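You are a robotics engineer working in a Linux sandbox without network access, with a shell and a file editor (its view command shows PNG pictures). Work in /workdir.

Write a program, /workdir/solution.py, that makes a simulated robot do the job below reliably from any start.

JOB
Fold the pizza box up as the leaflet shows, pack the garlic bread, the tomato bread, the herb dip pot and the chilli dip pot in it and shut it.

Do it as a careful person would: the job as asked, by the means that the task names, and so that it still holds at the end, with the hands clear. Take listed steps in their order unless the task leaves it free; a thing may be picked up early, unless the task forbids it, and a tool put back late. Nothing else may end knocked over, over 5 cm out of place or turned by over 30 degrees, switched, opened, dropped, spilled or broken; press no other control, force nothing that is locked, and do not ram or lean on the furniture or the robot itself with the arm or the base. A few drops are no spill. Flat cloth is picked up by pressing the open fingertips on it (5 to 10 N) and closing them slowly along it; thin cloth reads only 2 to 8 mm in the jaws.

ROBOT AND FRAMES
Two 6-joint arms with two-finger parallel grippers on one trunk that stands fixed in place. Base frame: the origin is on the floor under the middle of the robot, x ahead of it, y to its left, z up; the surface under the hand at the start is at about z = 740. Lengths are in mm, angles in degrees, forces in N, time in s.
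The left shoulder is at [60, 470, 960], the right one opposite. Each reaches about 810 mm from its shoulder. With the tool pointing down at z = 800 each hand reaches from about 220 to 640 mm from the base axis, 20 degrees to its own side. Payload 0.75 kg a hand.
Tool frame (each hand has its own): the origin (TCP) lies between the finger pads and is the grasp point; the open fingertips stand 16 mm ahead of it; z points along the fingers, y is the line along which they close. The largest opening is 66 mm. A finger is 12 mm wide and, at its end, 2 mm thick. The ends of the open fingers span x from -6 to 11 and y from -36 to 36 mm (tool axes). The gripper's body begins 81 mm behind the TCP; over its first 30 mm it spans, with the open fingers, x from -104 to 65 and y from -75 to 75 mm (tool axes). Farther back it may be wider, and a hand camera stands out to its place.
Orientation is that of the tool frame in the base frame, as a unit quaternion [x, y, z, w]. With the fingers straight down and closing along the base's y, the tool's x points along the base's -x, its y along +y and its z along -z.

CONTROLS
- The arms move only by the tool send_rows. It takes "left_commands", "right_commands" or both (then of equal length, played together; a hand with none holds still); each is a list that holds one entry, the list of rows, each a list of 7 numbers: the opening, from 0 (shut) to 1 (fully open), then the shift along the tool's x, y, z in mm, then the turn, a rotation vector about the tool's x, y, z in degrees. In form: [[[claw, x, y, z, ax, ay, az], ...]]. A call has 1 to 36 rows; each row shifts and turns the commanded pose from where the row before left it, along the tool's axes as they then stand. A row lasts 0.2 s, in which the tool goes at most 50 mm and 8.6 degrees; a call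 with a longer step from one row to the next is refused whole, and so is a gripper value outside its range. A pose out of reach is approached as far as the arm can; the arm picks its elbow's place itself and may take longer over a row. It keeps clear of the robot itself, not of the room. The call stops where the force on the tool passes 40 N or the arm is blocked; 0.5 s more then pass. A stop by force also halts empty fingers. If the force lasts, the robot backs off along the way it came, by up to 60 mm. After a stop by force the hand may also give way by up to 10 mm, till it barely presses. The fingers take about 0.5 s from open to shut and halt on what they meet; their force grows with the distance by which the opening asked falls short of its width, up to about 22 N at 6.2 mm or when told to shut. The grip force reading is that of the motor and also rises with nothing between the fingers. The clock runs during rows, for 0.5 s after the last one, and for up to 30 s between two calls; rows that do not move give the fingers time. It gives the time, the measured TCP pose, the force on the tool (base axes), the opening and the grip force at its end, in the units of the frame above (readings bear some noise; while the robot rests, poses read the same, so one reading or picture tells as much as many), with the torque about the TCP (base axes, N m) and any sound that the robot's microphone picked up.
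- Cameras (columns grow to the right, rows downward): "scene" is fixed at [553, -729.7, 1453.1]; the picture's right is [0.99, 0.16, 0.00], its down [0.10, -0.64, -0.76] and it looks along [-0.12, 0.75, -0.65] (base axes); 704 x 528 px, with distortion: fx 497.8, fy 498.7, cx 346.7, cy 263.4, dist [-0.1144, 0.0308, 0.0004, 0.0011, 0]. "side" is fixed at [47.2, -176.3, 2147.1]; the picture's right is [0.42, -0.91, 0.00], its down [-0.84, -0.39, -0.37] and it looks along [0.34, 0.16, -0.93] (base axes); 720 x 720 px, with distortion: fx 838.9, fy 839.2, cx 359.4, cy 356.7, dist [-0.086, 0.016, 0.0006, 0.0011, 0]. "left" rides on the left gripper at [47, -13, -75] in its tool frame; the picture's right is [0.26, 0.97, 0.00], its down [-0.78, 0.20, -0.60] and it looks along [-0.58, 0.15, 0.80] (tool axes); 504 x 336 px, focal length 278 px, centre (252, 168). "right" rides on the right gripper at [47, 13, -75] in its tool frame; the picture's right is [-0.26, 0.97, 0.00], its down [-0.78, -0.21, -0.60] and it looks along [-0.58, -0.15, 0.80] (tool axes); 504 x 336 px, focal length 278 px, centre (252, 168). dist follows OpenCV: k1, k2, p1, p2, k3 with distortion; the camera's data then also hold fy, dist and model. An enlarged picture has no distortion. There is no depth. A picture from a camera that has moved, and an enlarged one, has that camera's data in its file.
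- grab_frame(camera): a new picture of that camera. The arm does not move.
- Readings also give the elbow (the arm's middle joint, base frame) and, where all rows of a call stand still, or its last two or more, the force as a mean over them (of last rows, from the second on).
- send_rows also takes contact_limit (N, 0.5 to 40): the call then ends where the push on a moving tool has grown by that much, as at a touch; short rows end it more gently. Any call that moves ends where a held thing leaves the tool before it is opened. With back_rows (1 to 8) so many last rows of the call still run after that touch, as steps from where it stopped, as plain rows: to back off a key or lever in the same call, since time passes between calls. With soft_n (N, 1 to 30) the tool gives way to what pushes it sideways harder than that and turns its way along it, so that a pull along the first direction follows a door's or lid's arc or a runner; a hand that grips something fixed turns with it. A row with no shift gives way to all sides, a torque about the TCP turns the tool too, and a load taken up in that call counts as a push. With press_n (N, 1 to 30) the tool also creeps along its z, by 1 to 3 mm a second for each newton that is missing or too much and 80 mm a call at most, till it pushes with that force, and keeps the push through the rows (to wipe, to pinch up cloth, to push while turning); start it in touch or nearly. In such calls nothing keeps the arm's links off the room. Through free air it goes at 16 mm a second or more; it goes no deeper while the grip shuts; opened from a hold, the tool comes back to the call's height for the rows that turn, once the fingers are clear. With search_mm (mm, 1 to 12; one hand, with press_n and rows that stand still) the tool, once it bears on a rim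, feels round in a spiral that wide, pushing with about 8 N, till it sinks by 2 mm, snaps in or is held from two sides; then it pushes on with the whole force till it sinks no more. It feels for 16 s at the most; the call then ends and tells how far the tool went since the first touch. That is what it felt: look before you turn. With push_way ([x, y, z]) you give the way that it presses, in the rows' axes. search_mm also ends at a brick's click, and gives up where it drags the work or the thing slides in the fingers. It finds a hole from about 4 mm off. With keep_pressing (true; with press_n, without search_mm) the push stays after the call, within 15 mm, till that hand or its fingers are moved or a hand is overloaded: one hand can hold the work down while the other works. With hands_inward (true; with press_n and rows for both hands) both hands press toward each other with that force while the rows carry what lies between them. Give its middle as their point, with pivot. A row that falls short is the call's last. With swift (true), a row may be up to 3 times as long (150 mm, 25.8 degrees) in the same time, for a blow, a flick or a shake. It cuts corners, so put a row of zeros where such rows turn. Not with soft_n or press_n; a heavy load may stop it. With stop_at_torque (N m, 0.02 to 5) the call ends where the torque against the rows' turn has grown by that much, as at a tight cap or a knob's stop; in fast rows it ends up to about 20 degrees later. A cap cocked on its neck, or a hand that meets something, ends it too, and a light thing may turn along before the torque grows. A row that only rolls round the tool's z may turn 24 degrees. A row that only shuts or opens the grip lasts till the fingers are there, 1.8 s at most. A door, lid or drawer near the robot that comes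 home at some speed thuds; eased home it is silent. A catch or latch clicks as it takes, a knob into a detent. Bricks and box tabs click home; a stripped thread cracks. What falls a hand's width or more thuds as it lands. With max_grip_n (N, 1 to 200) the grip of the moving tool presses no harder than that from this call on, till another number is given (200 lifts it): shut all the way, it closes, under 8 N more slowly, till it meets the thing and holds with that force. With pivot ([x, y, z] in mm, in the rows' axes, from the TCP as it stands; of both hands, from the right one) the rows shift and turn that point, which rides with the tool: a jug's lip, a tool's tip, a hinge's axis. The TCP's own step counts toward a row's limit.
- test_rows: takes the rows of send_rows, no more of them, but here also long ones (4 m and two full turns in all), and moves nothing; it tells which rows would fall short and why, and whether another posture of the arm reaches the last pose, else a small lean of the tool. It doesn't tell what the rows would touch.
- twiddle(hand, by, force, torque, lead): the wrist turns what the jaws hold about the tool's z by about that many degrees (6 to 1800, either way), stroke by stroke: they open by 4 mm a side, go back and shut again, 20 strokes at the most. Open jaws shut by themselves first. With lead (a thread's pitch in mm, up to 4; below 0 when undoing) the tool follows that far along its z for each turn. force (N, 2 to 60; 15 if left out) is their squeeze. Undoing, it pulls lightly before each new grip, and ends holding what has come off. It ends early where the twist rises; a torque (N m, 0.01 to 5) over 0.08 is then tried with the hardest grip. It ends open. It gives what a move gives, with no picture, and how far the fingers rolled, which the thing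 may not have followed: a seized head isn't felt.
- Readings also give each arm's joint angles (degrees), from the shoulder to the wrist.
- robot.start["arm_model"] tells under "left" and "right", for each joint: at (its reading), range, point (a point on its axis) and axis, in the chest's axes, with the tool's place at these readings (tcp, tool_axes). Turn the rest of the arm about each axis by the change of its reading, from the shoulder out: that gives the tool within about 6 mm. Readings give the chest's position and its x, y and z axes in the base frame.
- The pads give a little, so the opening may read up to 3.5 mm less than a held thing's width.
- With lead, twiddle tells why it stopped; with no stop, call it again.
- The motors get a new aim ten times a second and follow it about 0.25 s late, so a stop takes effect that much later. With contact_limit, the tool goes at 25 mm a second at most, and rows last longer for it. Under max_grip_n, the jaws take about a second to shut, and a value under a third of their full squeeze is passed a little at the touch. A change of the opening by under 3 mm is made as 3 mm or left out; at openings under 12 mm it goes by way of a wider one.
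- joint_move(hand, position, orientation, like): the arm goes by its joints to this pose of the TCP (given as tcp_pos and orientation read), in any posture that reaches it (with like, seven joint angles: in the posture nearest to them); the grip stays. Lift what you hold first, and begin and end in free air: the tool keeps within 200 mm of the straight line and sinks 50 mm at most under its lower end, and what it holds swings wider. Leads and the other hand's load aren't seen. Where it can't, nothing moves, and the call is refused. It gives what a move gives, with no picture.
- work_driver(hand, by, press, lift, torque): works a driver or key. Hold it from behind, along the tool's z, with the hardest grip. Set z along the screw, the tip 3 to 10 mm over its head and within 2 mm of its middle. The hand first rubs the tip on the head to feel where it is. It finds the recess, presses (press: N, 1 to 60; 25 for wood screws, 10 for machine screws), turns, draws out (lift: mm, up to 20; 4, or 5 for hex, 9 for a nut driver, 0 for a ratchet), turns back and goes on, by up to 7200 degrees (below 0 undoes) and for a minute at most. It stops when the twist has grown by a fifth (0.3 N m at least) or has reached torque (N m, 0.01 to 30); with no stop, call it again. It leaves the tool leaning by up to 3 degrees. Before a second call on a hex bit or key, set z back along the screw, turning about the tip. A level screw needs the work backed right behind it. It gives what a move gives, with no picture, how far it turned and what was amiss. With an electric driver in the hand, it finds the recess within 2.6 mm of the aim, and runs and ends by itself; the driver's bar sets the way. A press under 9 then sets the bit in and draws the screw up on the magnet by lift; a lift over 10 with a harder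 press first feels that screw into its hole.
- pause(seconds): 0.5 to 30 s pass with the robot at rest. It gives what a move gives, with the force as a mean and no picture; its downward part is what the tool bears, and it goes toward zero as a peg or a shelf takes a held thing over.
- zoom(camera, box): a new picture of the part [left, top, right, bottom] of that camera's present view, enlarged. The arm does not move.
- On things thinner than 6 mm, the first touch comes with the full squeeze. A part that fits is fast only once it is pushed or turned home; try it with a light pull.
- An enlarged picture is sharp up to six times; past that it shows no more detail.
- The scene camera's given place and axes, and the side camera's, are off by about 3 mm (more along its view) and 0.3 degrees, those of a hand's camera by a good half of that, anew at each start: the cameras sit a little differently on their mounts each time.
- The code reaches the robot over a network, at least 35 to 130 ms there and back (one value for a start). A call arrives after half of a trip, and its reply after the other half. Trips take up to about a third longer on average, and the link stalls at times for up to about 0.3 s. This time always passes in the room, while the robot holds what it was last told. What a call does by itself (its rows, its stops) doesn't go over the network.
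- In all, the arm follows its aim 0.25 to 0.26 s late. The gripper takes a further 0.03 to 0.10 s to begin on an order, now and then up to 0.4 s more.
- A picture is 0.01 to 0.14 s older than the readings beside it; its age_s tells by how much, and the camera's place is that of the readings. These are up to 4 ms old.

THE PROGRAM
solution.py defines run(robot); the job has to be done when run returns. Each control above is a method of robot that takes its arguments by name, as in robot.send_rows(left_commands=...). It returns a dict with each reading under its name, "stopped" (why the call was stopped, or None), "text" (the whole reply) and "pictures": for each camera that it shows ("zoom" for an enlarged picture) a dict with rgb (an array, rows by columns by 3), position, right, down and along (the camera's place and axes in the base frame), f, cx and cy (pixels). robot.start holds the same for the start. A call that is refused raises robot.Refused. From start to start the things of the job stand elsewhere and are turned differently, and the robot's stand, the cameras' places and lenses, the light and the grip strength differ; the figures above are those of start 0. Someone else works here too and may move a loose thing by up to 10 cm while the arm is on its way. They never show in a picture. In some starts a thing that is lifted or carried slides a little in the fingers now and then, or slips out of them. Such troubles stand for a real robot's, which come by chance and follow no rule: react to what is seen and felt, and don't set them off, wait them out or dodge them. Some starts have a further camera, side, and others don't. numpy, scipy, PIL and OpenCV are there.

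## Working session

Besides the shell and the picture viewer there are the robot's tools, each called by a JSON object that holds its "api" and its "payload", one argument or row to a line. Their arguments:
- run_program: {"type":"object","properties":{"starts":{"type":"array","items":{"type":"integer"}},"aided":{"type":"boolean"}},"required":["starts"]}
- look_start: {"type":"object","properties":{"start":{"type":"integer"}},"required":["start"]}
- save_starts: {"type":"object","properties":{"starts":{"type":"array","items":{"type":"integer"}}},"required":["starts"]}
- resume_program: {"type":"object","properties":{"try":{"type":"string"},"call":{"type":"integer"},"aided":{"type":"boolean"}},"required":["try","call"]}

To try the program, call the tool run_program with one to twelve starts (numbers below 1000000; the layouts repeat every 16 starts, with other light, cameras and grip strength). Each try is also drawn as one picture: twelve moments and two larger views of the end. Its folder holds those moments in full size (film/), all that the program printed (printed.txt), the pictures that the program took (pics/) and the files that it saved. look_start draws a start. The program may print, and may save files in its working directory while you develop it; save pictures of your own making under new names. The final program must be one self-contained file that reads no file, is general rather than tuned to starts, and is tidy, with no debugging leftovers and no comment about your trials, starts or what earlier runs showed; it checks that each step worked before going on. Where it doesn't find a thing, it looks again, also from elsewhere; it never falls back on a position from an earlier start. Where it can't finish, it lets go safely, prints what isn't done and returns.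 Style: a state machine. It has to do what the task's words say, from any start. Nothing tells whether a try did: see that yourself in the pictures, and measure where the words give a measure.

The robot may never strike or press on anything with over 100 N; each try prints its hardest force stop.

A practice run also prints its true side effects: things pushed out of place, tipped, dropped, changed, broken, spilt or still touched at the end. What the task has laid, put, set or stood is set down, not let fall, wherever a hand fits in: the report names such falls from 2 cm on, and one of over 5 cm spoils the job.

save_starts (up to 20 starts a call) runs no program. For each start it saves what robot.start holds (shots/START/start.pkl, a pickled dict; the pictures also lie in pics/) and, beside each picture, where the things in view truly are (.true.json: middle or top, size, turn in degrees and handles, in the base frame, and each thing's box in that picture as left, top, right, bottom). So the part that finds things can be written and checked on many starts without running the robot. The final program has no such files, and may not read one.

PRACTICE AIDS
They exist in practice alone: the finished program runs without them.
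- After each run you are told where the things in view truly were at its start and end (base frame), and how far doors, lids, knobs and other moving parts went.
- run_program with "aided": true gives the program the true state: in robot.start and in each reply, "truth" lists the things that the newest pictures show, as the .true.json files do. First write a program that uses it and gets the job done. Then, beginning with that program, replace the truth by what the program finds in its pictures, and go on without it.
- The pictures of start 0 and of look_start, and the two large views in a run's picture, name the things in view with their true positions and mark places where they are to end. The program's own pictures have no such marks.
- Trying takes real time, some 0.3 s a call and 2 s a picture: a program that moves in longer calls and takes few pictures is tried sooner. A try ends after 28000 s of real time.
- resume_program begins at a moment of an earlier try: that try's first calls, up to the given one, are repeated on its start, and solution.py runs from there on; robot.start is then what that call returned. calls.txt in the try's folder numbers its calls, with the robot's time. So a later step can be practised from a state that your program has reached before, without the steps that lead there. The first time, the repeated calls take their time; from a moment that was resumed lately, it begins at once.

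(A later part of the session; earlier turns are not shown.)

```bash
            R = axes(turn(Z, spin) @ heading, lean * unit((arm.shoulder - target) * [1, 1, 0]))
            sight = R @ unit(vec(-0.5, 0.1 * arm.side, 0.85))
            return [At(target - (distance + farther) * sight + R @ vec(-44, 13 * arm.side, 89), R, OPEN)]

        move = Move(arm, [(abs(spin) / 5 + lean / 3 + farther / 10, (spin, lean, farther)) for lean in (0, 15, 30)
                          for spin in (0, 25, -25, 50, -50, 90, -90) for farther in (0, 60, 120)], way, 0)
        self.swing(arm, way(self.posture_for(move), self.box)[0])

    def inspect(self, arm, leeway=10, target=None):
        """Looks at the box from its own end of the table."""
        target = (0, 80, 10) if arm is self.left else (0, -240, 10) if target is None else target
        self.face(arm, self.box.P(*target), -arm.side * self.box.V, 290 if arm is self.left else 320)
        self.look(arm, leeway)

    def scene_view(self):
        view = View(self.rig.call("grab_frame", camera="scene")["pictures"]["scene"])
        view.doubt = vec(3, 3, 3)
        return view.placed(self.scene.p, self.scene.R)

    def find_box_again(self):
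        """Looks for the box with both hands and the scene camera, doubting the creases last worked on."""
        self.park(self.left)
        self.park(self.right)
        views = [self.scene_view()]
        for arm, v in ((self.left, 40), (self.right, -150)):
            self.face(arm, self.box.P(0, v, 0), -arm.side * self.box.V, 400)
            views.append(arm.view())
            self.park(arm)
        doubted = {name: (angle, max(spread, 15)) for name, (angle, spread) in self.unsure.items()}
        seen = track(views, self.box, 25, doubted)
        if seen.share < 0.8:
            doubted = {**{name: (self.box[name], 15) for name in NAMES if self.box[name]}, **doubted}
            seen = max(seen, track(views, search_near(views, seen.box), 20, doubted), key=lambda s: s.count)
        DEBUG_LOOK(self, None, seen, 25, views)
        self.box, self.unsure = seen.box, {}

    # Holding and getting ready

    def pinch(self, arm, what, least=0.8, **options):
        arm.grip(0, max_grip_n=200, **options)
        DEBUG("   pinch", what, arm.width())
        if arm.width() < least:
            raise Trouble(f"the {arm.name} hand has missed {what}")

    def hold_move(self, name):
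        hold = HOLDS[name]
        return on_box(getattr(self.rig, hold.hand), hold.options, lambda R: [
            At(hold.spot + corner_lift(R) + up * Z, R, hold.gap) for up in (70, 0)])

    def hold(self, name):
        """Has one hand press a part of the box on the table."""
        self.release()
        move = self.hold_move(name)
        over, down = move.way(self.posture_for(move), self.box)
        self.swing(move.arm, over)
        self.holding = name
        move.arm.move(At(down.p + 5 * Z), down._replace(step=3), At(push=-HOLDS[name].force * Z))
        if name == "lid":
            self.box, self.unsure["base"] = self.box.folded({"back wall": 0, "lid": 0}), (6, 8)

    def release(self):
        if self.holding:
            name, self.holding = self.holding, None
            if name == "lid":
                self.box = self.box.folded({"base": 0})
                self.unsure.pop("base", None)
                self.unsure.update({"back wall": (15, 12), "lid": (-2, 6)})
            getattr(self.rig, HOLDS[name].hand).leave(up=75)

    def hover(self, move, up=60):
        """Chooses a posture, goes over the move's first station and looks. Returns the posture."""
        posture = self.posture_for(move)
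        first = move.way(posture, self.box)[0]
        self.swing(move.arm, first._replace(p=first.p + up * Z, gap=OPEN))
        self.look(move.arm, 10 if self.unsure else 4)
        first = move.way(posture, self.box)[0]
        move.arm.move(At(first.p + up * Z, first.R, first.gap))
        return posture

    def prepare(self, move, hold=None, inset=95, also=(), up=60):
        """Gets box and other hand ready for a move, and hovers over its first station."""
        self.arrange([move, *also] + ([self.hold_move(hold)] if hold else []), inset)
        if hold != self.holding or not hold:
            self.release()
            self.park(move.arm if hold else self.other(move.arm))
            if hold:
                self.hold(hold)
        return self.hover(move, up)

    def back_off(self):
        """After trouble: lets go of the box and draws both hands clear."""
        for arm in self.rig.arms:
            p, R = arm.aimed()
            if np.abs(arm.aim - self.home_joints(arm)).max() > 0.05:
                arm.move(At(gap=min(arm.width() + 16, OPEN), push=NO_PUSH, rows=3), max_grip_n=200)
                clear = self.above(arm, p - 45 * R[:, 2], R, 0, arm.aim)
                if clear:
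                    arm.move(At(clear[0]), step=10)
        self.release()


E
cat > src/g_fold.py <<'E'
# ------------------------------------------------------------------- folding

# Where on its crease each panel is worked, and how far it reaches from there.
CREASES = {"near wall": (vec(-91.5, 20, 1.5), 48), "far wall": (vec(91.5, 20, 1.5), 48),
           "near wing": (vec(-87.2, -262, 1.5), 39.8), "far wing": (vec(87.2, -262, 1.5), 39.8),
           "inner wall": (vec(0, 151.3, 1.5), 47.4), "flap": (vec(0, -327.5, 1.5), 38.3)}


def heading(angle, out=Y):
    """The way along a panel that has risen from `out` by an angle, and the way out of its outer face."""
    return out * cos(angle) + Z * sin(angle), out * sin(angle) - Z * cos(angle)


def on_inner_wall(wall, slope, r, off):
    """A point r along the inner wall and `off` outside it, given the slopes of front wall and inner wall."""
    along, outside = heading(slope)
    return vec(0, 96.3, 1.5) + 47.7 * heading(wall)[0] + 7 * heading((wall + slope) / 2)[0] + r * along + off * outside


def on_lid(wall, lid, s, off=0):
    """A point s along the lid and `off` outside it, given the angles of back wall and lid."""
    along, outside = heading(wall + lid, -Y)
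    return vec(0, -96.5, 1.5) + 48 * heading(wall, -Y)[0] + s * along + off * outside


class Folder(Worker):
    """The ways of folding card."""

    def pry(self, arm, name, hold=None):
        """Lifts a flat panel a little: one finger presses behind its crease, the other levers its edge up."""
        (crease, length), out = CREASES[name], PANELS[name][1]

        def lever(R, roll, width):
            T = turn(cross(out, Z), roll)
            return At(crease + (length - 61.5) * out + 1.5 * Z + corner_lift(R) + T @ out * width / 2, T @ R)

        R = self.prepare(on_box(arm, across(out), lambda R: [lever(R, -2.6, OPEN), lever(R, 22, 58), lever(R, 44, 40)]), hold)
        start = lever(R, -2.6, OPEN)
        self.go(arm, At(start.p + 6 * Z))
        arm.settle()
        self.go(arm, start._replace(step=4), At(push=-22 * Z))
        self.unsure[name] = (20, 10)
        arm.grip(0, max_grip_n=12)
        for roll in (2, 8, 18, 30, 44):
            DEBUG_W(arm)
            if arm.width() < 30:
                break
            self.go(arm, lever(R, roll, arm.width()))
        DEBUG_W(arm, True)
        arm.move(At(gap=OPEN, push=-8 * Z, rows=3), max_grip_n=200)
        p = arm.aimed()[0] + 12 * self.box.B @ out
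        arm.move(At(push=NO_PUSH), At(p + 20 * Z), At(p + 60 * Z))

    def bend(self, arm, name, past, seconds, rest, hold=None, deepest=26):
        """Pinches a raised panel, stands it up and rolls it `past` the upright for some seconds."""
        (crease, length), out = CREASES[name], PANELS[name][1]

        def pinched(R, angle, roll=0):
            along, outside = heading(angle, out)
            depth = min(deepest, length * sin(max(self.box[name], 14)) - 8)
            width = (depth * cos(angle) + CARD) / sin(angle)
            T = turn(cross(out, Z), roll)
            p = length * along + 1.5 * outside - out * width / 2 - depth * Z
            return At(crease + T @ p, T @ R, min(width + 22, OPEN))

        def way(R):
            return [pinched(R, max(self.box[name], 14))] + [pinched(R, 90, roll) for roll in (0, past / 2, past)]

        R = self.prepare(on_box(arm, across(out), way), hold)
        self.go(arm, way(R)[0])
        arm.settle(1.5)
        self.unsure[name] = (rest, 14)
        arm.grip(0, max_grip_n=200)
        rising = [pinched(R, angle) for angle in np.linspace(max(self.box[name], 14), 90, 8)[1:]]
        rolling = [pinched(R, 90, roll) for roll in np.linspace(0, past, 2 + past // 7)]
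        self.go(arm, *(s._replace(gap=0, push=-3 * Z) for s in rising + rolling))
        DEBUG_W(arm, True)
        if seconds:
            self.rig.wait(seconds)
        self.go(arm, *(s._replace(gap=0) for s in rolling[-2::-1]))
        arm.leave(40)

    def press_over(self, arm, name, end, hold):
        """Presses a panel that stands about half way over on to its parent, so that it rests a little past upright."""
        crease, out = CREASES[name][0], PANELS[name][1]

        def pressing(R, angle, share=1.0):
            along, outside = heading(angle, out)
            return At(crease + 31 * along + 2.5 * outside - 25.5 * out, R, 50, -share * max(angle - 80, 0) * 0.16 * outside)

        def behind(R):
            edge = CREASES[name][1] * cos(min(self.box[name], 80)) + 8
            return At(crease + (edge - 25.5) * out + max(33 * sin(self.box[name]) - 7, 8) * Z, R, 50)

        R = self.prepare(on_box(arm, across(out), lambda R: [behind(R), pressing(R, 90), pressing(R, end)]), hold)
        self.unsure[name] = (97, 14)
        self.go(arm, behind(R))
        self.go(arm, *(pressing(R, angle) for angle in np.linspace(80, end, 10)), step=6)
        DEBUG_MISS(self, arm)
        self.rig.wait(8)
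        self.go(arm, *(pressing(R, angle, 0.5) for angle in np.linspace(end, 70, 8)[1:]))
        arm.leave()

    def ear_move(self, arm, name):
        """Pinching an ear from above and turning the hand about its crease."""
        out, ahead = SIDES[name.split()[0]] * X, PANELS[name][1]

        def turned(posture, angle, gap=None):
            flip, lean, tilt = posture
            T = turn(cross(out, ahead), angle)
            R = turn(Y, -tilt) @ turn(X, lean) @ T @ axes(flip * ahead)
            slack, inward = 6 + 30 * abs(R[2, 1]), T @ -out
            p = 94.6 * out + 93.2 * ahead + 30 * Z + 44 * T @ ahead + inward * (slack - 3) / 4 + 16 * R[:, 2]
            return At(p, R, gap or slack, inward * angle / 100)

        options = [(0.6 * abs(lean) + tilt, (flip, lean * -arm.side, tilt))
                   for flip in (1, -1) for lean in (0, 8, 16, 24, 30, -10) for tilt in (0, 8)]
        return on_box(arm, options, lambda posture: [turned(posture, 0, 24)] + [
            turned(posture, angle) for angle in (30, 60, 90, 120, 152)]), turned

    def turn_ear(self, arm, name, hold):
        move, turned = self.ear_move(arm, name)
        posture = self.prepare(move, hold, inset=72)
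        start, wall = min(self.box[name], 90), PANELS[name][0]
        self.go(arm, turned(posture, start, 30 if start else 24)._replace(push=NO_PUSH))
        arm.settle(1.5)
        self.unsure.update({name: (88, 20), wall: (self.box[wall] - 3, 6)})
        self.go(arm, turned(posture, start)._replace(rows=2), *(turned(posture, a) for a in np.linspace(start, 152, 16)[1:]))
        self.rig.wait(7)
        self.go(arm, *(turned(posture, angle) for angle in np.linspace(152, 90, 5)[1:]))
        arm.leave(24)

    def lift_front(self):
        """Pinches the inner wall's edge and draws the front wall up by it."""
        arm = self.left

        def pinched(R, wall, slope, width):
            depth = on_inner_wall(*first(), 47.7, 1.5)[2] - 8
            return At(on_inner_wall(wall, slope, 47.7, 1.5) - Y * width / 2 - min(depth, 14) * Z, R, 0)

        def first():
            wall = self.box["front wall"]
            return wall, max(wall + self.box["wall top"] + self.box["inner wall"], 14)

        def way(R):
            wall, slope = first()
            width = (min(on_inner_wall(wall, slope, 47.7, 1.5)[2] - 8, 14) * cos(slope) + CARD) / sin(slope)
            return [pinched(R, wall, slope, width)._replace(gap=min(width + 20, OPEN))] + [
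                pinched(R, *stage) for stage in ((20, 45, 10), (45, 70, 6), (70, 90, 3), (88, 105, 3)) if stage[0] > wall]

        R = self.prepare(on_box(arm, across(Y), way), "floor from behind", 80, self.locking_moves())
        self.go(arm, way(R)[0])
        arm.settle(1.5)
        self.unsure.update({"front wall": (50, 15), "wall top": (9, 3), "inner wall": (15, 8)})
        arm.grip(0, max_grip_n=200)
        self.go(arm, *way(R)[1:], step=6)
        DEBUG_W(arm, True)
        self.rig.wait(5)
        self.go(arm, pinched(R, 65, 80, 3), step=8)
        arm.leave(OPEN, 40)

    def locking_moves(self):
        """The left hand squeezing the double wall, and the right one lying across its top."""
        def lying(posture):
            lean, spin = posture
            R = turn(Z, spin) @ axes(Y, -lean * Y)
            return [At(vec(-55, 102, 58) + away, R, 0) for away in (vec(0, -100, 62), 14 * Z, 0)]

        return [on_box(self.left, [(0, axes(X)), (5, axes(-X))], lambda R: [At(vec(0, 150, 90), R), At(vec(0, 90, 24), R)]),
                on_box(self.right, [(abs(lean - 72) / 2 - spin / 3, (lean, spin)) for lean in (72, 67)
                                    for spin in (0, -12, -24)], lying, TOUCHING)]

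    def roll_front(self):
        """Rolls the inner wall over the ears into the box and leaves the double wall squeezed."""
        arm, (squeezing, lying) = self.left, self.locking_moves()
        closing = heading(165)[0]

        def pushing(R, wall, slope, gap=None, force=0, clear=0):
            if slope <= 105:
                tip = on_inner_wall(wall, slope, 47.7, 1.5) + vec(0, 9 + clear, -12)
            else:
                slack = 4 * max(sin(slope), 0) + 3 * np.clip((230 - slope) / 40, 0, 1)
                tip = on_inner_wall(wall, slope, 33, 2.5) + (slack + clear) * Y
            gap = gap or min(OPEN, (98.5 + 25 * cos(wall) - tip[1]) / cos(15))
            return At(tip + vec(0, closing[1], closing[2]) * gap / 2 if False else tip + turn(X, -15) @ Y * gap / 2,
                      turn(X, -15) @ R, gap, -force * heading(slope)[1])

        def way(R):
            wall = self.box["front wall"]
            slope = min(wall + self.box["wall top"] + self.box["inner wall"], 180)
            stages = [(65, 85, 50, 1), (75, 105, 50, 1), (80, 120, 60, 2), (80, 135, 66, 2), (80, 150, 66, 2),
                      (80, 165, 66, 3), (80, 180, 66, 4), (80, 195, 56, 4), (80, 210, None, 5), (83, 225, None, 5),
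                      (88, 240, None, 5)]
            return [pushing(R, wall, slope, 50 if slope < 105 else OPEN, 0, clear) for clear in (10, 0)] + [
                pushing(R, *stage) for stage in stages if stage[1] > slope + 3]

        R = self.prepare(on_box(arm, squeezing.options, way, TOUCHING), "floor from behind", 80, [lying], 50)
        self.unsure.update({"front wall": (80, 15), "wall top": (50, 25), "inner wall": (50, 25)})
        self.go(arm, way(R)[0])
        self.go(arm, *way(R)[1:], step=6)
        self.go(arm, At(vec(0, 81, 24), R, 34, NO_PUSH, rows=4), At(vec(0, 90, 24), R, 0, rows=6), At(rows=3))
        DEBUG_W(arm, True)
        if not 4 < arm.width() < 13:
            raise Trouble("the inner wall has not gone in")

    def press_tabs_home(self):
        """With the double wall in the left hand, the right one presses on its top. Tells whether the tabs clicked."""
        left, right, lying = self.left, self.right, self.locking_moves()[1]
        clicks = self.rig.clicks
        left.grip(0, 3, max_grip_n=12)
        self.release()
        far, near, down = lying.way(self.posture_for(lying), self.box)
        right.move(At(right.aimed()[0] - 80 * self.box.V + 30 * Z))
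        self.swing(right, far)
        right.move(near)
        right.settle()
        right.move(down._replace(step=3), At(push=-16 * Z, rows=4))
        for force in (24, 32):
            if right.read("contact_force")[2] < 29:
                right.move(At(push=-force * Z, rows=3), At(rows=2))
        DEBUG_MISS(self, right)
        left.grip(0, 3, max_grip_n=200)
        left.grip(14, 4)
        right.move(At(push=NO_PUSH), near, far)
        left.leave(50)
        self.unsure.update({"front wall": (88, 4), "wall top": (80, 6), "inner wall": (100, 20)})
        return self.rig.clicks > clicks

    def press_down(self, spot, out, gap, force, seconds, inset=80):
        """Presses on a place of the box with the tips of the left hand."""
        arm = self.left
        R = self.prepare(on_box(arm, across(out, (0, 8, 16)), lambda R: [At(spot + corner_lift(R), R, gap)]), inset=inset)
        self.go(arm, At(spot + corner_lift(R) + 12 * Z), At(spot + corner_lift(R), step=4), At(push=-force * Z, rows=3))
        DEBUG_MISS(self, arm)
        self.rig.wait(seconds)
        arm.leave()

    def lift_lid(self):
        """Takes the flap, draws back wall and lid upright, and lays them back for the work on wings and flap."""
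        arm = self.right

        def holding(R, wall, lid, pull=0):
            return At(on_lid(wall, lid, 183) + 28 * heading(60, -Y)[0], turn(X, 30) @ R, 0, pull * heading(wall + lid, -Y)[0])

        def way(R):
            edge = on_lid(0, 0, 183) + 38.3 * heading(max(self.box["flap"], 16), -Y)[0]
            return [At(edge + vec(0, 7, -8), turn(X, 20) @ R, 28)] + [
                holding(R, *stage) for stage in ((0, 0), (20, 3, 2), (40, 5, 5), (62, 8, 9), (82, 10, 12))]

        R = self.prepare(on_box(arm, across(Y, (0, 8, 16)), way, TOUCHING), "floor from the front")
        stations = way(R)
        self.go(arm, stations[0])
        arm.settle(1.5)
        self.unsure.update({"flap": (20, 15)})
        arm.grip(0, max_grip_n=200)
        self.go(arm, stations[1], step=6)
        self.pinch(arm, "the flap")
        self.unsure.update({"back wall": (20, 20), "lid": (0, 10)})
        self.go(arm, *stations[2:], step=12)
        DEBUG_SNAP(self, "lid up")
        self.pinch(arm, "the flap")
        self.go(arm, *(holding(R, *stage) for stage in ((62, 8, 4), (40, 5, 3), (20, 3, 3), (0, 0, 3))), step=12)
        arm.move(At(push=-5 * Z))
        self.unsure = {"flap": (25, 15)}
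        self.hold("lid")
        arm.leave(30)

    def prop_lid(self):
        """Lifts the lid by its near wing, so that it stays far enough off the table for a hand to get under it."""
        arm = self.right

        def holding(R, wall, lid, lean, pull=0):
            return At(on_lid(wall, lid, 130, -20) - 83 * X, turn(X, -lean) @ turn(Y, 8) @ R, 0,
                      pull * heading(wall + lid, -Y)[0])

        def way(R):
            wall = self.box["back wall"]
            return [holding(R, wall, self.box["lid"], -22)._replace(gap=30)] + [
                holding(R, *stage) for stage in ((22, 3, -15, 3), (40, 6, -8, 7), (58, 7, -4, 9)) if stage[0] > wall]

        R = self.prepare(on_box(arm, across(X, (0,)), way, TOUCHING), "floor from the front")
        self.go(arm, way(R)[0])
        self.pinch(arm, "the wing")
        self.go(arm, *way(R)[1:], step=10)
        self.unsure.update({"back wall": (24, 12), "lid": (0, 6)})
        self.rig.wait(8)
        self.go(arm, holding(R, 45, 4, -3), holding(R, 28, 1, -10), step=10)
        arm.leave(30)

    def closing_moves(self):
        """The right hand pushing the lid up and over from below, and the left one keeping the box in place."""
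        def pushing(wall, lid, s, lean, gap, force=0):
            return At(on_lid(wall, lid, s, 2.5) - heading(lean)[0] * gap / 2, turn(X, lean) @ axes(X), gap, force * Y)

        def under(_):
            wall = self.box["back wall"] + self.box["lid"] - 8
            stages = [(28, 4, 165, 68, 0), (45, 10, 150, 70, 0), (58, 15, 115, 72, 20), (68, 17, 80, 72, 50, 1),
                      (78, 18, 60, 72, 66, 3), (90, 18, 57, 72, 66, 5)]
            first = pushing(max(wall, 13), 0, 165, 66, 0)
            return [At(first.p + vec(0, -58, 60), turn(X, 55) @ axes(X), 0), At(first.p + vec(0, -50, 8), first.R, 0),
                    first] + [pushing(*stage) for stage in stages if stage[0] > wall + 5]

        def over(_):
            return [pushing(*stage) for stage in ((90, 38, 54, 62, 66, 6), (90, 55, 52, 50, 66, 6), (90, 66, 54, 42, 66, 3))]

        def stopping(R):
            return [At(vec(0, 93, 27), R, 28)] + [
                At(vec(0, 98.5, z) + heading(180 - lean)[0] * gap / 2, turn(X, -lean) @ R, gap, -force * Y)
                for lean, gap, z, force in ((0, 26, 32, 3), (20, 40, 34, 5), (40, 50, 36, 5), (60, 40, 36, 5), (60, 28, 36, 5))]

        return (on_box(self.left, across(Y, (0,)), stopping, TOUCHING),
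                on_box(self.right, [(0, None)], under, TOUCHING), on_box(self.right, [(0, None)], over, TOUCHING))

    def bring_lid_over(self):
        """Pushes the back wall up and the lid over till its wings have entered the box."""
        left, right, (stopping, under, over) = self.left, self.right, self.closing_moves()
        R = self.prepare(stopping, inset=100, also=(under, over))
        pinching, *stop = stopping.way(R, self.box)
        left.move(pinching)
        self.pinch(left, "the front wall", 5)
        left.move(At(push=-6 * Z))
        high, low, *rising = under.way(None, self.box)
        self.swing(right, high, 130)
        right.move(low)
        self.unsure.update({"back wall": (50, 25), "lid": (20, 20)})
        right.move(*rising, step=8)
        DEBUG_SNAP(self, "wall up")
        left.move(stop[0]._replace(rows=4), *stop[1:])
        for station in over.way(None, self.box):
            self.rig.play({right: right.line([station], 8), left: left.line([At(push=-station.push)])})
        away = At(stop[-1].p + 36 * self.box.V + 10 * Z, push=NO_PUSH)
        self.rig.play({right: right.line([At(push=NO_PUSH)]), left: left.line([away])})
        DEBUG_SNAP(self, "ajar")
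        self.unsure.update({"back wall": (89, 3), "lid": (60, 10)})

    def press_lid_shut(self):
        """Presses the lid down from above, so that its flap goes in behind the front wall."""
        arm = self.left

        def way(R):
            wall, lid = self.box["back wall"], self.box["lid"]
            slopes = np.linspace(wall + lid - 6, 180, 8)
            return [At(on_lid(wall, slope - wall, 140, 2) + corner_lift(R), R, 50, -np.interp(slope, [160, 180], [1, 5]) * Z)
                    for slope in slopes]

        R = self.hover(on_box(arm, [(abs(lean - 10) / 3, axes(s * Y, lean * Y)) for s in (1, -1) for lean in (0, 10, 20)],
                              way, TOUCHING), 40)
        self.unsure.update({"back wall": (88, 4), "lid": (85, 15)})
        self.go(arm, *way(R), step=5)
        DEBUG_MISS(self, arm)
        DEBUG_SNAP(self, "pressed")
        arm.move(At(push=-10 * Z, rows=3))
        DEBUG_MISS(self, arm)
        self.rig.wait(8)
        if np.abs(self.right.aim - self.home_joints(self.right)).max() > 0.05:
            self.right.move(At(self.right.aimed()[0] + self.box.B @ vec(0, -40, 40), push=NO_PUSH))
        arm.move(At(push=NO_PUSH, rows=3), At(arm.aimed()[0] + 90 * Z), step=8)


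E
python3 - <<'E'
s=open('/workdir/src/g_fold.py').read()
s=s.replace('''            return At(tip + vec(0, closing[1], closing[2]) * gap / 2 if False else tip + turn(X, -15) @ Y * gap / 2,
                      turn(X, -15) @ R, gap, -force * heading(slope)[1])''','''            return At(tip + heading(-15)[0] * gap / 2, turn(X, -15) @ R, gap, -force * heading(slope)[1])''').replace("        closing = heading(165)[0]\n","")
open('/workdir/src/g_fold.py','w').write(s)
E
cat > src/m_job.py <<'E'
# ------------------------------------------------------------------- the job

# The hand's turn about the vertical, its pitch and roll, and the camera's distance from the blank.
CALIBRATION_VIEWS = [(-135, 30, 0, 330), (-95, 15, 25, 290), (-60, 25, -15, 340), (-10, 0, 0, 280),
                     (0, 25, 20, 330), (50, 15, -25, 280), (95, 25, 10, 340), (135, 35, -10, 300)]
EARS = ("near front ear", "far front ear", "near back ear", "far back ear")
# The states in their order, each with what it achieves and how often it may be entered.
STATES = {"survey": ("finding the blank", 4), "find_things": ("finding the breads and pots", 3),
          "raise_walls": ("raising the side walls", 20), "fold_ears": ("folding the ears in", 10),
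          "raise_front": ("raising the front wall", 10), "lock_front": ("locking the inner wall", 5),
          "raise_lid": ("raising back wall and lid", 6), "fold_wings": ("folding wings and flap", 20),
          "pack": ("packing", 14), "shut": ("shutting the lid", 6), "check": ("the last check", 4)}


class Job(Folder):
    """The states. Each makes one move, sees how it went and returns the next state."""

    def __init__(self, robot):
        super().__init__(robot)
        self.views = []
        self.packed = {}

    def calibration_shots(self, arm):
        shots, obstacles = [], self.obstacles(arm, None)
        for spin, pitch, roll, distance in CALIBRATION_VIEWS:
            R = turn(Z, (spin - 42) * arm.side) @ axes(X) @ turn(Y, pitch) @ turn(X, roll * arm.side)
            sight = R @ unit(vec(-0.45, 0.15 * arm.side, 0.8))
            p = self.box.P(0, 70 if arm is self.left else -170, 0) - distance * sight + R @ vec(-47, 0, 91)
            p = vec(min(p[0], 520), p[1], max(p[2], TABLE + 110))
            for _ in range(20):
                q = arm.solve(p, R)
                if q is not None and q[2] > 0.6 and self.clearance(arm, q, OPEN, obstacles) > 15:
                    self.swing(arm, At(p, R, OPEN))
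                    shots.append(arm.shot())
                    break
                p = p + 20 * unit(vec(330, 200 * arm.side, TABLE + 220) - p)
        self.park(arm)
        return shots

    def survey(self):
        """Finds the blank, and learns from pictures of it where the hands truly are."""
        for arm in self.rig.arms:
            arm.resync()
        self.rig.play({arm: arm.sweep(arm.aim, self.home_joints(arm), OPEN) for arm in self.rig.arms})
        views = [self.scene_view()]
        for arm in self.rig.arms:
            self.face(arm, vec(430, 60 + 60 * arm.side, TABLE), -arm.side * Y, 420)
            views.append(arm.view())
            views[-1].doubt = vec(20, 20, 10)
            self.park(arm)
        self.box = search_blank(views)
        seen = track(views[:1], self.box, 15, {})
        if seen.count > 100:
            self.box = seen.box
        DEBUG_SURVEY(self, seen)
        self.views = []
        for arm in self.rig.arms:
            shots = self.calibration_shots(arm)
            if arm.calibrate(shots, self.box) < 5:
                raise Trouble(f"the pictures of the {arm.name} hand do not agree on the blank")
            self.views += [arm.in_room(*shot) for shot in shots]
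        x = fit_camera(views[0], self.box, self.box.origin, (10, 6, 4, 3), (6, 0.5))[0]
        self.scene = self.scene.moved(x, self.box.origin)
        self.views.append(views[0].moved(x, self.box.origin))
        before = self.box
        self.inspect(self.left, 15)
        if np.abs(self.box.points() - before.points()).max() > 5:
            raise Trouble("the blank has been moved")
        return "find_things"

    def find_things(self):
        """Looks over both ends of the table for the breads, the pots and what stands in the way."""
        for arm, y in ((self.left, 420), (self.right, -270)):
            for x, spin in ((400, 70), (520, 0), (560, -50)):
                self.face(arm, vec(x, y, TABLE), turn(Z, spin * arm.side) @ X, 380)
                self.views.append(arm.view())
            self.park(arm)
        found = []
        for pair in (("garlic bread", "tomato bread"), ("herb dip pot", "chilli dip pot")):
            for name in pair:
                found.append(max((search_thing(self.views, self.box, name, vec(500, y), 330, found) for y in (330, -160)),
                                 key=lambda thing: thing.score))
            found[-2:] = [thing._replace(name=name) for name, thing in
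                          zip(pair, sorted(found[-2:], key=lambda thing: redness(self.views, thing)))]
        self.room.things = {thing.name: thing for thing in found if thing.score > 0.5}
        for view in self.views:
            self.room.carve(view, self.box)
        self.room.build()
        DEBUG_ROOM(self, found)
        if len(self.room.things) < len(THINGS):
            raise Trouble("not all breads and pots are to be seen")
        self.views = []
        return "raise_walls"

    def raise_walls(self):
        """Leaflet, step 2. The walls give way as the ears are folded, and are then set upright again."""
        eared = self.box[EARS[-1]] > 0
        name = next((name for name in ("near wall", "far wall") if self.box[name] < (80 if eared else 76)), None)
        if name is None:
            return "fold_ears"
        if self.box[name] < 11:
            self.pry(self.left, name)
        elif self.box[name] < 36:
            self.bend(self.left, name, 30, 0, 55)
        elif not eared:
            self.bend(self.left, name, 53, 9, 82)
        else:
            self.bend(self.left, name, 12, 4, 83)
        self.inspect(self.left, 25)
        return "raise_walls"

    def fold_ears(self):
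        """Leaflet, step 3."""
        name = next((name for name in EARS if self.box[name] < 62), None)
        if name is None:
            return "raise_front" if min(self.box["near wall"], self.box["far wall"]) >= 80 else "raise_walls"
        try:
            self.arrange([self.ear_move(self.left, name)[0], self.hold_move("lid's end")], 72)
            arm, hold = self.left, "lid's end"
        except NoRoom:
            arm, hold = self.right, "front"
        self.turn_ear(arm, name, hold)
        self.inspect(arm, 10, (0, -20, 10))
        return "fold_ears"

    def raise_front(self):
        """Leaflet, step 4."""
        if self.box["front wall"] > 32:
            return "lock_front"
        if self.box["front wall"] + self.box["wall top"] + self.box["inner wall"] < 11:
            self.pry(self.left, "inner wall")
            self.unsure.update({"inner wall": (13, 10), "wall top": (5, 2)})
        else:
            self.lift_front()
        self.inspect(self.left)
        return "raise_front"

    def lock_front(self):
        """Leaflet, step 5."""
        if min(self.box["near wall"], self.box["far wall"]) < 76:
            return "raise_walls"
        self.roll_front()
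        clicked = self.press_tabs_home()
        self.inspect(self.left)
        self.locked = clicked or self.box["front wall"] + self.box["wall top"] + self.box["inner wall"] > 255
        if not self.locked:
            raise Trouble("the tabs have not clicked home")
        self.press_down(vec(0, 93, 51), X, 30, 16, 2)
        self.box = self.box.folded({"front wall": 89, "wall top": 88, "inner wall": 93})
        return "raise_lid"

    def raise_lid(self):
        """Leaflet, step 6."""
        if self.box["flap"] < 12:
            self.pry(self.right, "flap", "floor from the front")
            self.inspect(self.right)
            return "raise_lid"
        self.lift_lid()
        self.inspect(self.right, 15)
        return "fold_wings"

    def fold_wings(self):
        """Leaflet, step 7."""
        name = next((name for name in ("flap", "near wing", "far wing") if self.box[name] < 89), None)
        if name is None:
            self.release()
            self.park(self.left)
            self.inspect(self.right, 15)
            if self.box["back wall"] + self.box["lid"] > 18:
                return "pack"
            self.prop_lid()
        elif self.box[name] < 11:
            self.pry(self.right, name, "lid")
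        elif self.box[name] < 45:
            self.bend(self.right, name, 30, 0, 58, "lid", 22)
        else:
            self.press_over(self.right, name, 160 if self.box[name] < 75 else 168, "lid")
        self.inspect(self.right)
        return "fold_wings"

    def packing_move(self, arm, name):
        """Taking a thing from where it was last seen and setting it in its place."""
        thing, slot = self.room.things[name], vec(*THINGS[name][1], CARD + 0.5)

        def way(posture, box):
            yaw, lean, s = posture
            now = self.room.things[name]
            along = turn(Z, yaw + (now.yaw if now.is_bread else 0)) @ X
            pick, put = (At(p + 5 * Z + corner_lift(R) + 8 * R[:, 2] * [1, 1, 0], R, gap) for p, R, gap in (
                (now.p + self.floor_under(now, box) * Z, axes(along, lean * along), OPEN),
                (box.P(*slot), box.B @ axes(s * Y, lean * s * Y), 60)))
            return [put, put._replace(p=put.p + 70 * Z), pick, pick._replace(p=pick.p + 70 * Z)]

        return Move(arm, [(0.5 * abs(lean), (yaw, lean, s)) for yaw in ((0, 180) if thing.is_bread else range(0, 360, 30))
                          for lean in (0, 10, -10, 18, -18, 26, -26, 34, -34, 42, -42) for s in (1, -1)], way, 4, name)

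    @staticmethod
    def floor_under(thing, box):
        return CARD if np.abs((thing.p - box.origin) @ box.B).max() < 90 else 0

    def find_thing(self, arm, name, reach):
        """Looks for a thing near where it was, from where the hand now is. Tells whether it was seen."""
        others = [thing for thing in {**self.room.things, **self.packed}.values() if thing.name != name]
        before = self.room.things[name]
        seen = search_thing([arm.view()], self.box, name, before.p, reach, others)
        DEBUG_THING(self, seen)
        if seen.score > 0.45:
            self.room.things[name] = seen._replace(yaw=before.yaw + (seen.yaw - before.yaw + 90) % 180 - 90)
        return seen.score > 0.45

    def pack(self):
        """Sets the next thing in the box."""
        name = next((name for name in THINGS if name not in self.packed), None)
        if name is None:
            return "shut"
        arm = self.left if self.room.things[name].is_bread else self.right
        self.release()
        self.park(self.other(arm))
        thing = self.room.things[name]
        self.face(arm, thing.p, unit((thing.p - arm.shoulder) * [1, 1, 0]), 300)
        if not self.find_thing(arm, name, 130):
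            raise Trouble(f"the {name} is not where it was")
        move = self.packing_move(arm, name)
        self.arrange([move], 95)
        self.park(self.other(arm))
        posture = self.posture_for(move)
        before = self.room.things[name]
        self.swing(arm, move.way(posture, self.box)[3])
        if not self.find_thing(arm, name, 30) or np.linalg.norm(self.room.things[name].p - before.p) > 20:
            return "pack"
        put, over_put, pick, over_pick = move.way(posture, self.box)
        arm.move(pick._replace(p=pick.p + 24 * Z))
        arm.settle()
        arm.move(pick, step=6)
        arm.grip(0, 3, max_grip_n=4 if thing.is_bread else 12)
        width = arm.width()
        DEBUG_W(arm, True)
        if not 34 < width < 58:
            raise Trouble(f"the fingers have missed the {name}")
        arm.move(At(pick.p + 30 * Z), step=10, max_grip_n=5.5 if thing.is_bread else 14)
        self.carrying = self.room.things.pop(name)
        try:
            self.swing(arm, over_put._replace(gap=0), 75)
            arm.move(At(put.p + 15 * Z), step=12)
            arm.settle()
            arm.move(At(put.p), step=4)
        finally:
            self.room.things[name] = self.carrying._replace(x=arm.pose()[0][0], y=arm.pose()[0][1], yaw=self.box.yaw + 90)
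        DEBUG_W(arm, True)
        arm.grip(width + 10, 3)
        arm.move(At(over_put.p), max_grip_n=200)
        self.face(arm, self.box.P(*THINGS[name][1], 20), -arm.side * self.box.V, 260)
        self.look(arm, 10)
        if self.find_thing(arm, name, 30):
            self.packed[name] = self.room.things.pop(name)
        return "pack"

    def shut(self):
        """Leaflet, step 8."""
        if self.box["back wall"] + self.box["lid"] < 120:
            self.bring_lid_over()
        self.press_lid_shut()
        self.park(self.right)
        self.inspect(self.left, 20)
        return "check" if self.box["back wall"] + self.box["lid"] > 174 else "shut"

    def check(self):
        """Draws the hands clear."""
        self.park(self.left)
        self.park(self.right)
        return "done"

    def recover(self):
        self.back_off()
        if self.room.edge is not None:
            self.find_box_again()


def run(robot):
    job, state, entered = Job(robot), "survey", Counter()
    DEBUG_START(job)
    while state != "done":
        entered[state] += 1
        if entered[state] > STATES[state][1]:
            print("Not done:", ", ".join(STATES[name][0] for name in list(STATES)[list(STATES).index(state):]))
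            return
        DEBUG_STATE(job, state)
        try:
            state = getattr(job, state)()
        except (Trouble, robot.Refused) as trouble:
            print(f"While {STATES[state][0]}: {trouble}")
            DEBUG_TROUBLE(job)
            try:
                job.recover()
            except (Trouble, robot.Refused) as trouble:
                print(f"While drawing back: {trouble}")
    print("The box is folded, packed and shut.")
E
python3 - <<'E'
s=open('/workdir/src/a_geom.py').read()
s=s.replace("from collections import namedtuple","from collections import Counter, namedtuple").replace('''    """A step has failed in a way that the program cannot mend."""
''','''    """A move has not gone as planned."""


class NoRoom(Trouble):
    """A move cannot be made wherever the box is put."""
''')
open('/workdir/src/a_geom.py','w').write(s)
s=open('/workdir/src/f_work.py').read()
s=s.replace('raise Trouble("there is no place','raise NoRoom("there is no place').replace('''        target = (0, 80, 10) if arm is self.left else (0, -240, 10) if target is None else target
''','''        target = target or ((0, 80, 10) if arm is self.left else (0, -240, 10))
''')
open('/workdir/src/f_work.py','w').write(s)
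E
cat > dev/dev.py <<'E'

# development helpers, appended after the src modules
import pickle, os, time, glob, sys, types, traceback
np.set_printoptions(precision=1, suppress=True, linewidth=200)
DEV = dict(stop=None, resume=None, max_trouble=3, until=None)
class _Halt(BaseException): pass
def DEBUG(*a):
    if a: print(*a)
_call = Rig.call
def _logged(self, control, **kw):
    r = _call(self, control, **kw)
    self.n = getattr(self, 'n', 0) + 1
    if r.get('pictures') and 'truth' in r: self.tr = {t['name']: t for t in r['truth']}
    if r.get('stopped'): print('  STOP', self.n, r['stopped'][:150])
    for l in r['text'].split('\n'):
        if 'heard' in l.lower() or 'short' in l.lower(): print('  >>', self.n, l[:150])
    return r
Rig.call = _logged
SHORT = {'base': 'tip', 'near wall': 'nW', 'far wall': 'fW', 'near front ear': 'nFE', 'far front ear': 'fFE', 'near back ear': 'nBE', 'far back ear': 'fBE', 'front wall': 'FW', 'wall top': 'WT', 'inner wall': 'IW', 'back wall': 'BW', 'lid': 'lid', 'near wing': 'nWg', 'far wing': 'fWg', 'flap': 'flap'}
def _true(rig):
    T = getattr(rig, 'tr', {}); out = {}
    for name in NAMES:
        k = 'pizza box ' + name.replace('near wall', 'right side').replace('far wall', 'left side').replace('near', 'right').replace('far', 'left').replace('wing', 'lid wing').replace('flap', 'lid flap')
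        if k in T and 'now' in T[k]: out[name] = T[k]['now']
    b = T.get('pizza box')
    if b: out['base'] = b['tilt']; out['pose'] = vec(*b['centre'][:2], b['yaw'] % 360 - 180)
    return out
def _plain(v): return dict(rgb=v.rgb, p=v.p, R=v.R, f=v.f, c=v.c, dist=v.dist, doubt=v.doubt)
_view = Arm.view
def _keep(self):
    self.last = _view(self); return self.last
Arm.view = _keep
def DEBUG_LOOK(job, arm, seen, leeway, views=None):
    T = _true(job.rig); b = seen.box; n = job.rig.n
    pickle.dump(dict(views=[_plain(v) for v in views or [arm.last]], before=job.box.state, leeway=leeway, unsure=job.unsure, after=b.state, true=T), open(f'look_{n:04d}.pkl', 'wb'))
    show = [k for k in NAMES if k in job.unsure or (k in T and abs(T[k] - b[k]) > (12 if 'ear' in k else 5) and not (job.locked and k in ('wall top', 'inner wall')))]
    print(f"  look {n} {arm.name[0] if arm else '*'} {seen.share:.2f}/{seen.count}", b.state[:3], 'err', (b.state[:3] - T['pose']) if 'pose' in T else '',
          ' '.join(f"{SHORT[k]} {b[k]:.0f}" + (f"/{T[k]:.0f}" if k in T else '') for k in show))
_w = []
def DEBUG_W(arm, end=False):
    _w.append(round(arm.width(), 1))
    if end: print('   w', *_w); _w.clear()
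def DEBUG_MISS(job, arm): print('   miss', (arm.pose()[0] - arm.aimed()[0]) @ job.box.B, 'F', arm.read('contact_force') @ job.box.B)
def snap(job, P, half=170, cam='side'):
    rig = job.rig; v = View(DEV['pics0'][cam]); q = v.project(np.array(P, float)); w, h = v.size
    r = half * v.f[0] / np.linalg.norm(P - v.p)
    return rig.call('zoom', camera=cam, box=[int(max(0, q[0] - r * w / h)), int(max(0, q[1] - r)), int(min(w, q[0] + r * w / h)), int(min(h, q[1] + r))])
def DEBUG_SNAP(job, tag):
    if not hasattr(job.rig, 'tr'): return
    T = {}
    for cam in ('side', 'scene'): snap(job, job.box.P(0, -50, 80), 190, cam); T.update(_true(job.rig))
    print('  snap', job.rig.n, tag, T.get('pose'), ' '.join(f"{SHORT[k]} {T[k]:.0f}" for k in NAMES if k in T and 'ear' not in k))
def DEBUG_SURVEY(job, seen): print('survey', job.box.state[:3], seen.share, seen.count, _true(job.rig).get('pose'))
def DEBUG_ROOM(job, found):
    print('edge', job.room.edge, *[f"{t.name[:4]} {t.x:.0f},{t.y:.0f},{t.yaw:.0f} s{t.score:.2f};" for t in found])
    pickle.dump(([_plain(v) for v in job.views], job.box.state), open('survey.pkl', 'wb'))
    h = (job.room.distance < 0).sum(2); cv2.imwrite('room.png', cv2.resize(cv2.applyColorMap((h * 6).astype(np.uint8), cv2.COLORMAP_JET)[::-1, ::-1], None, fx=4, fy=4, interpolation=0))
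def DEBUG_THING(job, t):
    T = getattr(job.rig, 'tr', {}).get(t.name)
    pickle.dump(dict(views=[_plain(a.last) for a in job.rig.arms], box=job.box.state, seen=tuple(t), true=T), open(f'thing_{job.rig.n:04d}.pkl', 'wb'))
    print(f"  thing {job.rig.n} {t.name[:4]} {t.x:.0f},{t.y:.0f},{t.yaw:.0f} s{t.score:.2f}", T and (T['centre'], T['yaw'], T['tilt']))
def _reg():
    m = types.ModuleType('devmod'); sys.modules['devmod'] = m
    for k, v in list(globals().items()):
        if isinstance(v, type) and v.__module__ in (__name__, 'devmod', 'builtins') and k in ('Job', 'Folder', 'Worker', 'Rig', 'Arm', 'View', 'Box', 'Room', 'Thing'): v.__module__ = 'devmod'; setattr(m, k, v)
def DEBUG_START(job):
    DEV['t0'] = time.time(); DEV['troubles'] = 0
    if DEV['resume']:
        _reg(); robot = job.rig.robot; run, n = DEV['resume']
        old, state, DEV['pics0'] = pickle.load(open(glob.glob(f'/workdir/runs/{run}*/state_{n}.pkl')[0], 'rb'))
        job.__dict__.update(old.__dict__); job.rig.robot, job.rig.reading = robot, robot.start
        return state
    DEV['pics0'] = {k: v for k, v in job.rig.robot.start['pictures'].items() if k in ('side', 'scene')}
    return 'survey'
def DEBUG_STATE(job, state):
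    rig = job.rig; n = getattr(rig, 'n', 0)
    if n and state != 'find_things':
        _reg(); robot, rig.robot = rig.robot, None
        keep = [a.__dict__.pop('last', None) for a in rig.arms]; big = {k: job.room.__dict__.pop(k) for k in 'xyz'}
        job.room.distance = job.room.distance.astype(np.float32); sc = job.scene; job.scene = sc.placed(sc.p, sc.R)
        for k in ('rgb', 'smooth', 'light', 'warm', 'hidden', 'card', 'table', 'evidence'): job.scene.__dict__.pop(k, None)
        pickle.dump((job, state, DEV['pics0']), open(f'state_{n}.pkl', 'wb')); rig.robot = robot; job.room.__dict__.update(big)
        for a, k in zip(rig.arms, keep): a.last = k
    print(f"== {state} @{n} t={rig.reading['time_s']:.0f} real={time.time() - DEV['t0']:.0f}", flush=True)
    if state == DEV['until']: raise _Halt
def DEBUG_TROUBLE(job):
    print('   at', ' < '.join(f.name for f in traceback.extract_tb(sys.exc_info()[2])[:0:-1]))
    try: DEBUG_SNAP(job, 'trouble')
    except Exception as e: print(e)
    DEV['troubles'] += 1
    if DEV['troubles'] > DEV['max_trouble']: raise _Halt
_run = run
def run(robot):
    try: _run(robot)
    except _Halt: print('HALT')
E
sed -i 's/^    DEBUG_START(job)/    state = DEBUG_START(job)/' src/m_job.py
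cat > build.sh <<'E'
#!/bin/bash
# build.sh dev "DEV.update(...)" : dev build;  build.sh : final build
cd /workdir
if [ -n "$1" ]; then (cat src/*.py dev/dev.py; echo "$2") > solution.py; else cat src/*.py | grep -v 'DEBUG' > solution.py; fi
python3 -m py_compile solution.py
E
./build.sh dev "DEV.update(until='fold_ears',max_trouble=1)"; python3 -m pyflakes solution.py 2>&1 | head; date
```

```text
python3.13: No module named pyflakes
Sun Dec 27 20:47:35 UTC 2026
```

{"api": "run_program", "payload": {
  "starts": [0],
  "aided": true
}}

```text
start 0: the program ran to its end; ended at 392 s after 197 calls; force stops 1, the hardest at 40 N; side effects: none; picture: runs/064_start0/film.png
truly, at the start (base frame, mm): pizza box middle [421.0, 93.0, 741.0], turned 170.0 degrees; garlic bread middle [545.0, 350.0, 750.0], turned -57.0 degrees; pizza box inside top [421.0, 91.0, 743.0], turned 170.0 degrees; tomato bread middle [670.0, 433.0, 750.0], turned -63.0 degrees; herb dip pot middle [491.0, -306.0, 751.0], turned -114.0 degrees; chilli dip pot middle [623.0, -308.0, 751.0], turned -76.0 degrees; pizza box right front ear middle [328.0, 233.0, 741.0], turned to -0.0 degrees (shut 90.0, open 0.0); pizza box front wall middle [441.0, 212.0, 741.0], turned to -0.0 degrees (shut 90.0, open 0.0); pizza box wall top middle [446.0, 239.0, 741.0], turned to -0.0 degrees (shut 90.0, open 0.0); pizza box inner wall middle [450.0, 265.0, 741.0], turned to 0.0 degrees (shut 90.0, open 0.0); pizza box right side middle [307.0, 112.0, 741.0], turned to 0.0 degrees (shut 90.0, open 0.0); pizza box lid middle [382.0, -140.0, 741.0], turned to 0.0 degrees (shut 90.0, open 0.0); pizza box right lid wing middle [277.0, -126.0, 741.0], turned to 0.0 degrees (shut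 90.0, open 0.0); pizza box back wall middle [401.0, -26.0, 741.0], turned to -0.0 degrees (shut 90.0, open 0.0); pizza box right back ear middle [287.0, -7.0, 741.0], turned to 0.0 degrees (shut 90.0, open 0.0); pizza box lid flap middle [364.0, -250.0, 741.0], turned to 0.0 degrees (shut 90.0, open 0.0)
truly, at the end (base frame, mm): pizza box middle [370.0, 156.0, 741.0], turned -180.0 degrees; garlic bread middle [545.0, 362.0, 750.0], turned -76.0 degrees; pizza box inside top [370.0, 154.0, 743.0], turned -180.0 degrees; tomato bread middle [670.0, 433.0, 750.0], turned -63.0 degrees; herb dip pot middle [491.0, -306.0, 751.0], turned -114.0 degrees; chilli dip pot middle [623.0, -308.0, 751.0], turned -76.0 degrees; pizza box inner wall middle [369.0, 331.0, 742.0], turned to -0.1 degrees (shut 90.0, open 0.0); pizza box wall top middle [369.0, 304.0, 742.0], turned to -0.1 degrees (shut 90.0, open 0.0); pizza box right front ear middle [274.0, 278.0, 765.0], turned to -1.0 degrees (shut 90.0, open 0.0); pizza box front wall middle [369.0, 277.0, 742.0], turned to 0.1 degrees (shut 90.0, open 0.0); pizza box left front ear middle [465.0, 279.0, 765.0], turned to -1.1 degrees (shut 90.0, open 0.0); pump barrel middle [405.0, -492.0, 794.0], turned -90.0 degrees; pump plunger middle [405.0, -438.0, 811.0], turned -90.0 degrees; pump barrel middle [405.0, -382.0, 794.0], turned -90.0 degrees; pizza box right side middle [274.0, 156.0, 765.0], turned to 80.7 degrees (shut 90.0, open 0.0); pizza box left side middle [464.0, 156.0, 765.0], turned to 82.6 degrees (shut 90.0, open 0.0)
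truly, parts that move: pizza box right front ear turns from 90 (shut) to 0 (open) degrees: -0 at the start, -5 to -0 on the way, -1 at the end; pizza box front wall turns from 90 (shut) to 0 (open) degrees: -0 at the start, -0 to 0.6 on the way, 0.1 at the end; pizza box wall top turns from 90 (shut) to 0 (open) degrees: -0 at the start, -0.1 to -0 on the way, -0.1 at the end; pizza box inner wall turns from 90 (shut) to 0 (open) degrees: 0 at the start, -0.1 to 0 on the way, -0.1 at the end; pizza box right side turns from 90 (shut) to 0 (open) degrees: 0 at the start, 0 to 138 on the way, 80.7 at the end; pizza box lid turns from 90 (shut) to 0 (open) degrees: 0 at the start, 0 to 0 on the way, 0 at the end; pizza box right lid wing turns from 90 (shut) to 0 (open) degrees: 0 at the start, 0 to 0.2 on the way, 0.2 at the end; pizza box back wall turns from 90 (shut) to 0 (open) degrees: -0 at the start, -0.1 to 0.3 on the way, 0 at the end
e side walls: the move was stopped: stopped in row 3 (left hand): the force on the tool passed its limit at 40 N (the readings are from after the stop); the commanded pose is now the measured one
   at play < move < pry < raise_walls
  snap 86 trouble [402. 129.  -6.] tip 1 fW 0 FW 1 WT -0 IW -0 BW 0
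   posture left 22 0
   posture right 22 0
   swing right 9.199359893798828
  look 96 * 0.95/661 [420.7 127.   -6.8] err [2.7 2.  0.2] nW 20
== raise_walls @96 t=188 real=107
   posture left 22 0
   swing left 9.81939697265625
  look 98 l 0.94/47 [421.  128.4  -6.4] err [3.  3.4 0.6] 
   w 8.4
   posture left 22 0
  look 107 l 0.93/199 [447.1 126.9  -7. ] err [ 3.1  1.9 -0. ] nW 41/39
== raise_walls @107 t=215 real=123
slide [447.1 126.9  -7. ] to [405. 155.   0.]
   posture left 22 0
  look 109 l 0.93/52 [447.7 126.8  -7.2] err [ 3.7  1.8 -0.2] 
   posture left 22 0
  look 115 l 0.96/195 [410.7 150.   -3.7] err [3.7 2.  0.3] 
   posture left 9 0
  look 117 l 0.96/49 [410.8 150.7  -3.3] err [3.8 2.7 0.7] 
   w 2.5
   posture left 22 0
  look 127 l 0.94/199 [408.2 154.9  -2.8] err [3.2 1.9 0.2] nW 83/82
== raise_walls @127 t=267 real=152
   posture left 14 0
  look 129 l 0.92/71 [407.6 153.7  -2.8] err [2.6 0.7 0.2] 
   w 59.1 58.8 58.5 57.4 54.6 29.7
   posture left 22 0
  look 145 l 0.94/200 [408.6 156.3  -1.6] err [3.6 2.3 0.4] fW 20
== raise_walls @145 t=295 real=172
   posture left 15 0
  look 147 l 0.95/70 [407.6 154.5  -1.5] err [2.6 0.5 0.5] 
   w 11.8
   posture left 22 0
  look 158 l 0.93/168 [367.5 159.3  -0.9] err [3.5 2.3 0.1] fW 31/31
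== raise_walls @158 t=319 real=187
slide [367.5 159.3  -0.9] to [385. 155.   0.]
   posture left 22 0
  look 160 l 0.76/48 [366.8 160.   -0.7] err [2.8 3.  0.3] 
   posture left 22 0
  look 166 l 0.92/198 [383.6 153.7  -1.3] err [ 3.6  1.7 -0.3] 
   posture left 20 0
  look 168 l 0.93/65 [382.5 153.8  -1.2] err [ 2.5  1.8 -0.2] 
   w 2.0
   posture left 22 0
  look 177 l 0.91/182 [370.9 156.2  -0.8] err [2.9 2.2 0.2] fW 61/59
== raise_walls @177 t=349 real=206
slide [370.9 156.2  -0.8] to [385. 155.   0.]
   posture left 22 0
  look 179 l 0.92/45 [370.5 157.6  -0.7] err [2.5 3.6 0.3] 
   posture left 22 0
  look 185 l 0.93/189 [379.2 154.2  -1. ] err [3.2 2.2 0. ] 
   posture left 12 0
  look 187 l 0.91/61 [378.1 153.6  -0.8] err [2.1 1.6 0.2] 
   w 2.8
   posture left 22 0
  look 197 l 0.91/184 [373.2 158.1  -0. ] err [ 3.2  2.1 -0. ] fW 84/83
== raise_walls @197 t=392 real=235
== fold_ears @197 t=392 real=235
HALT
```

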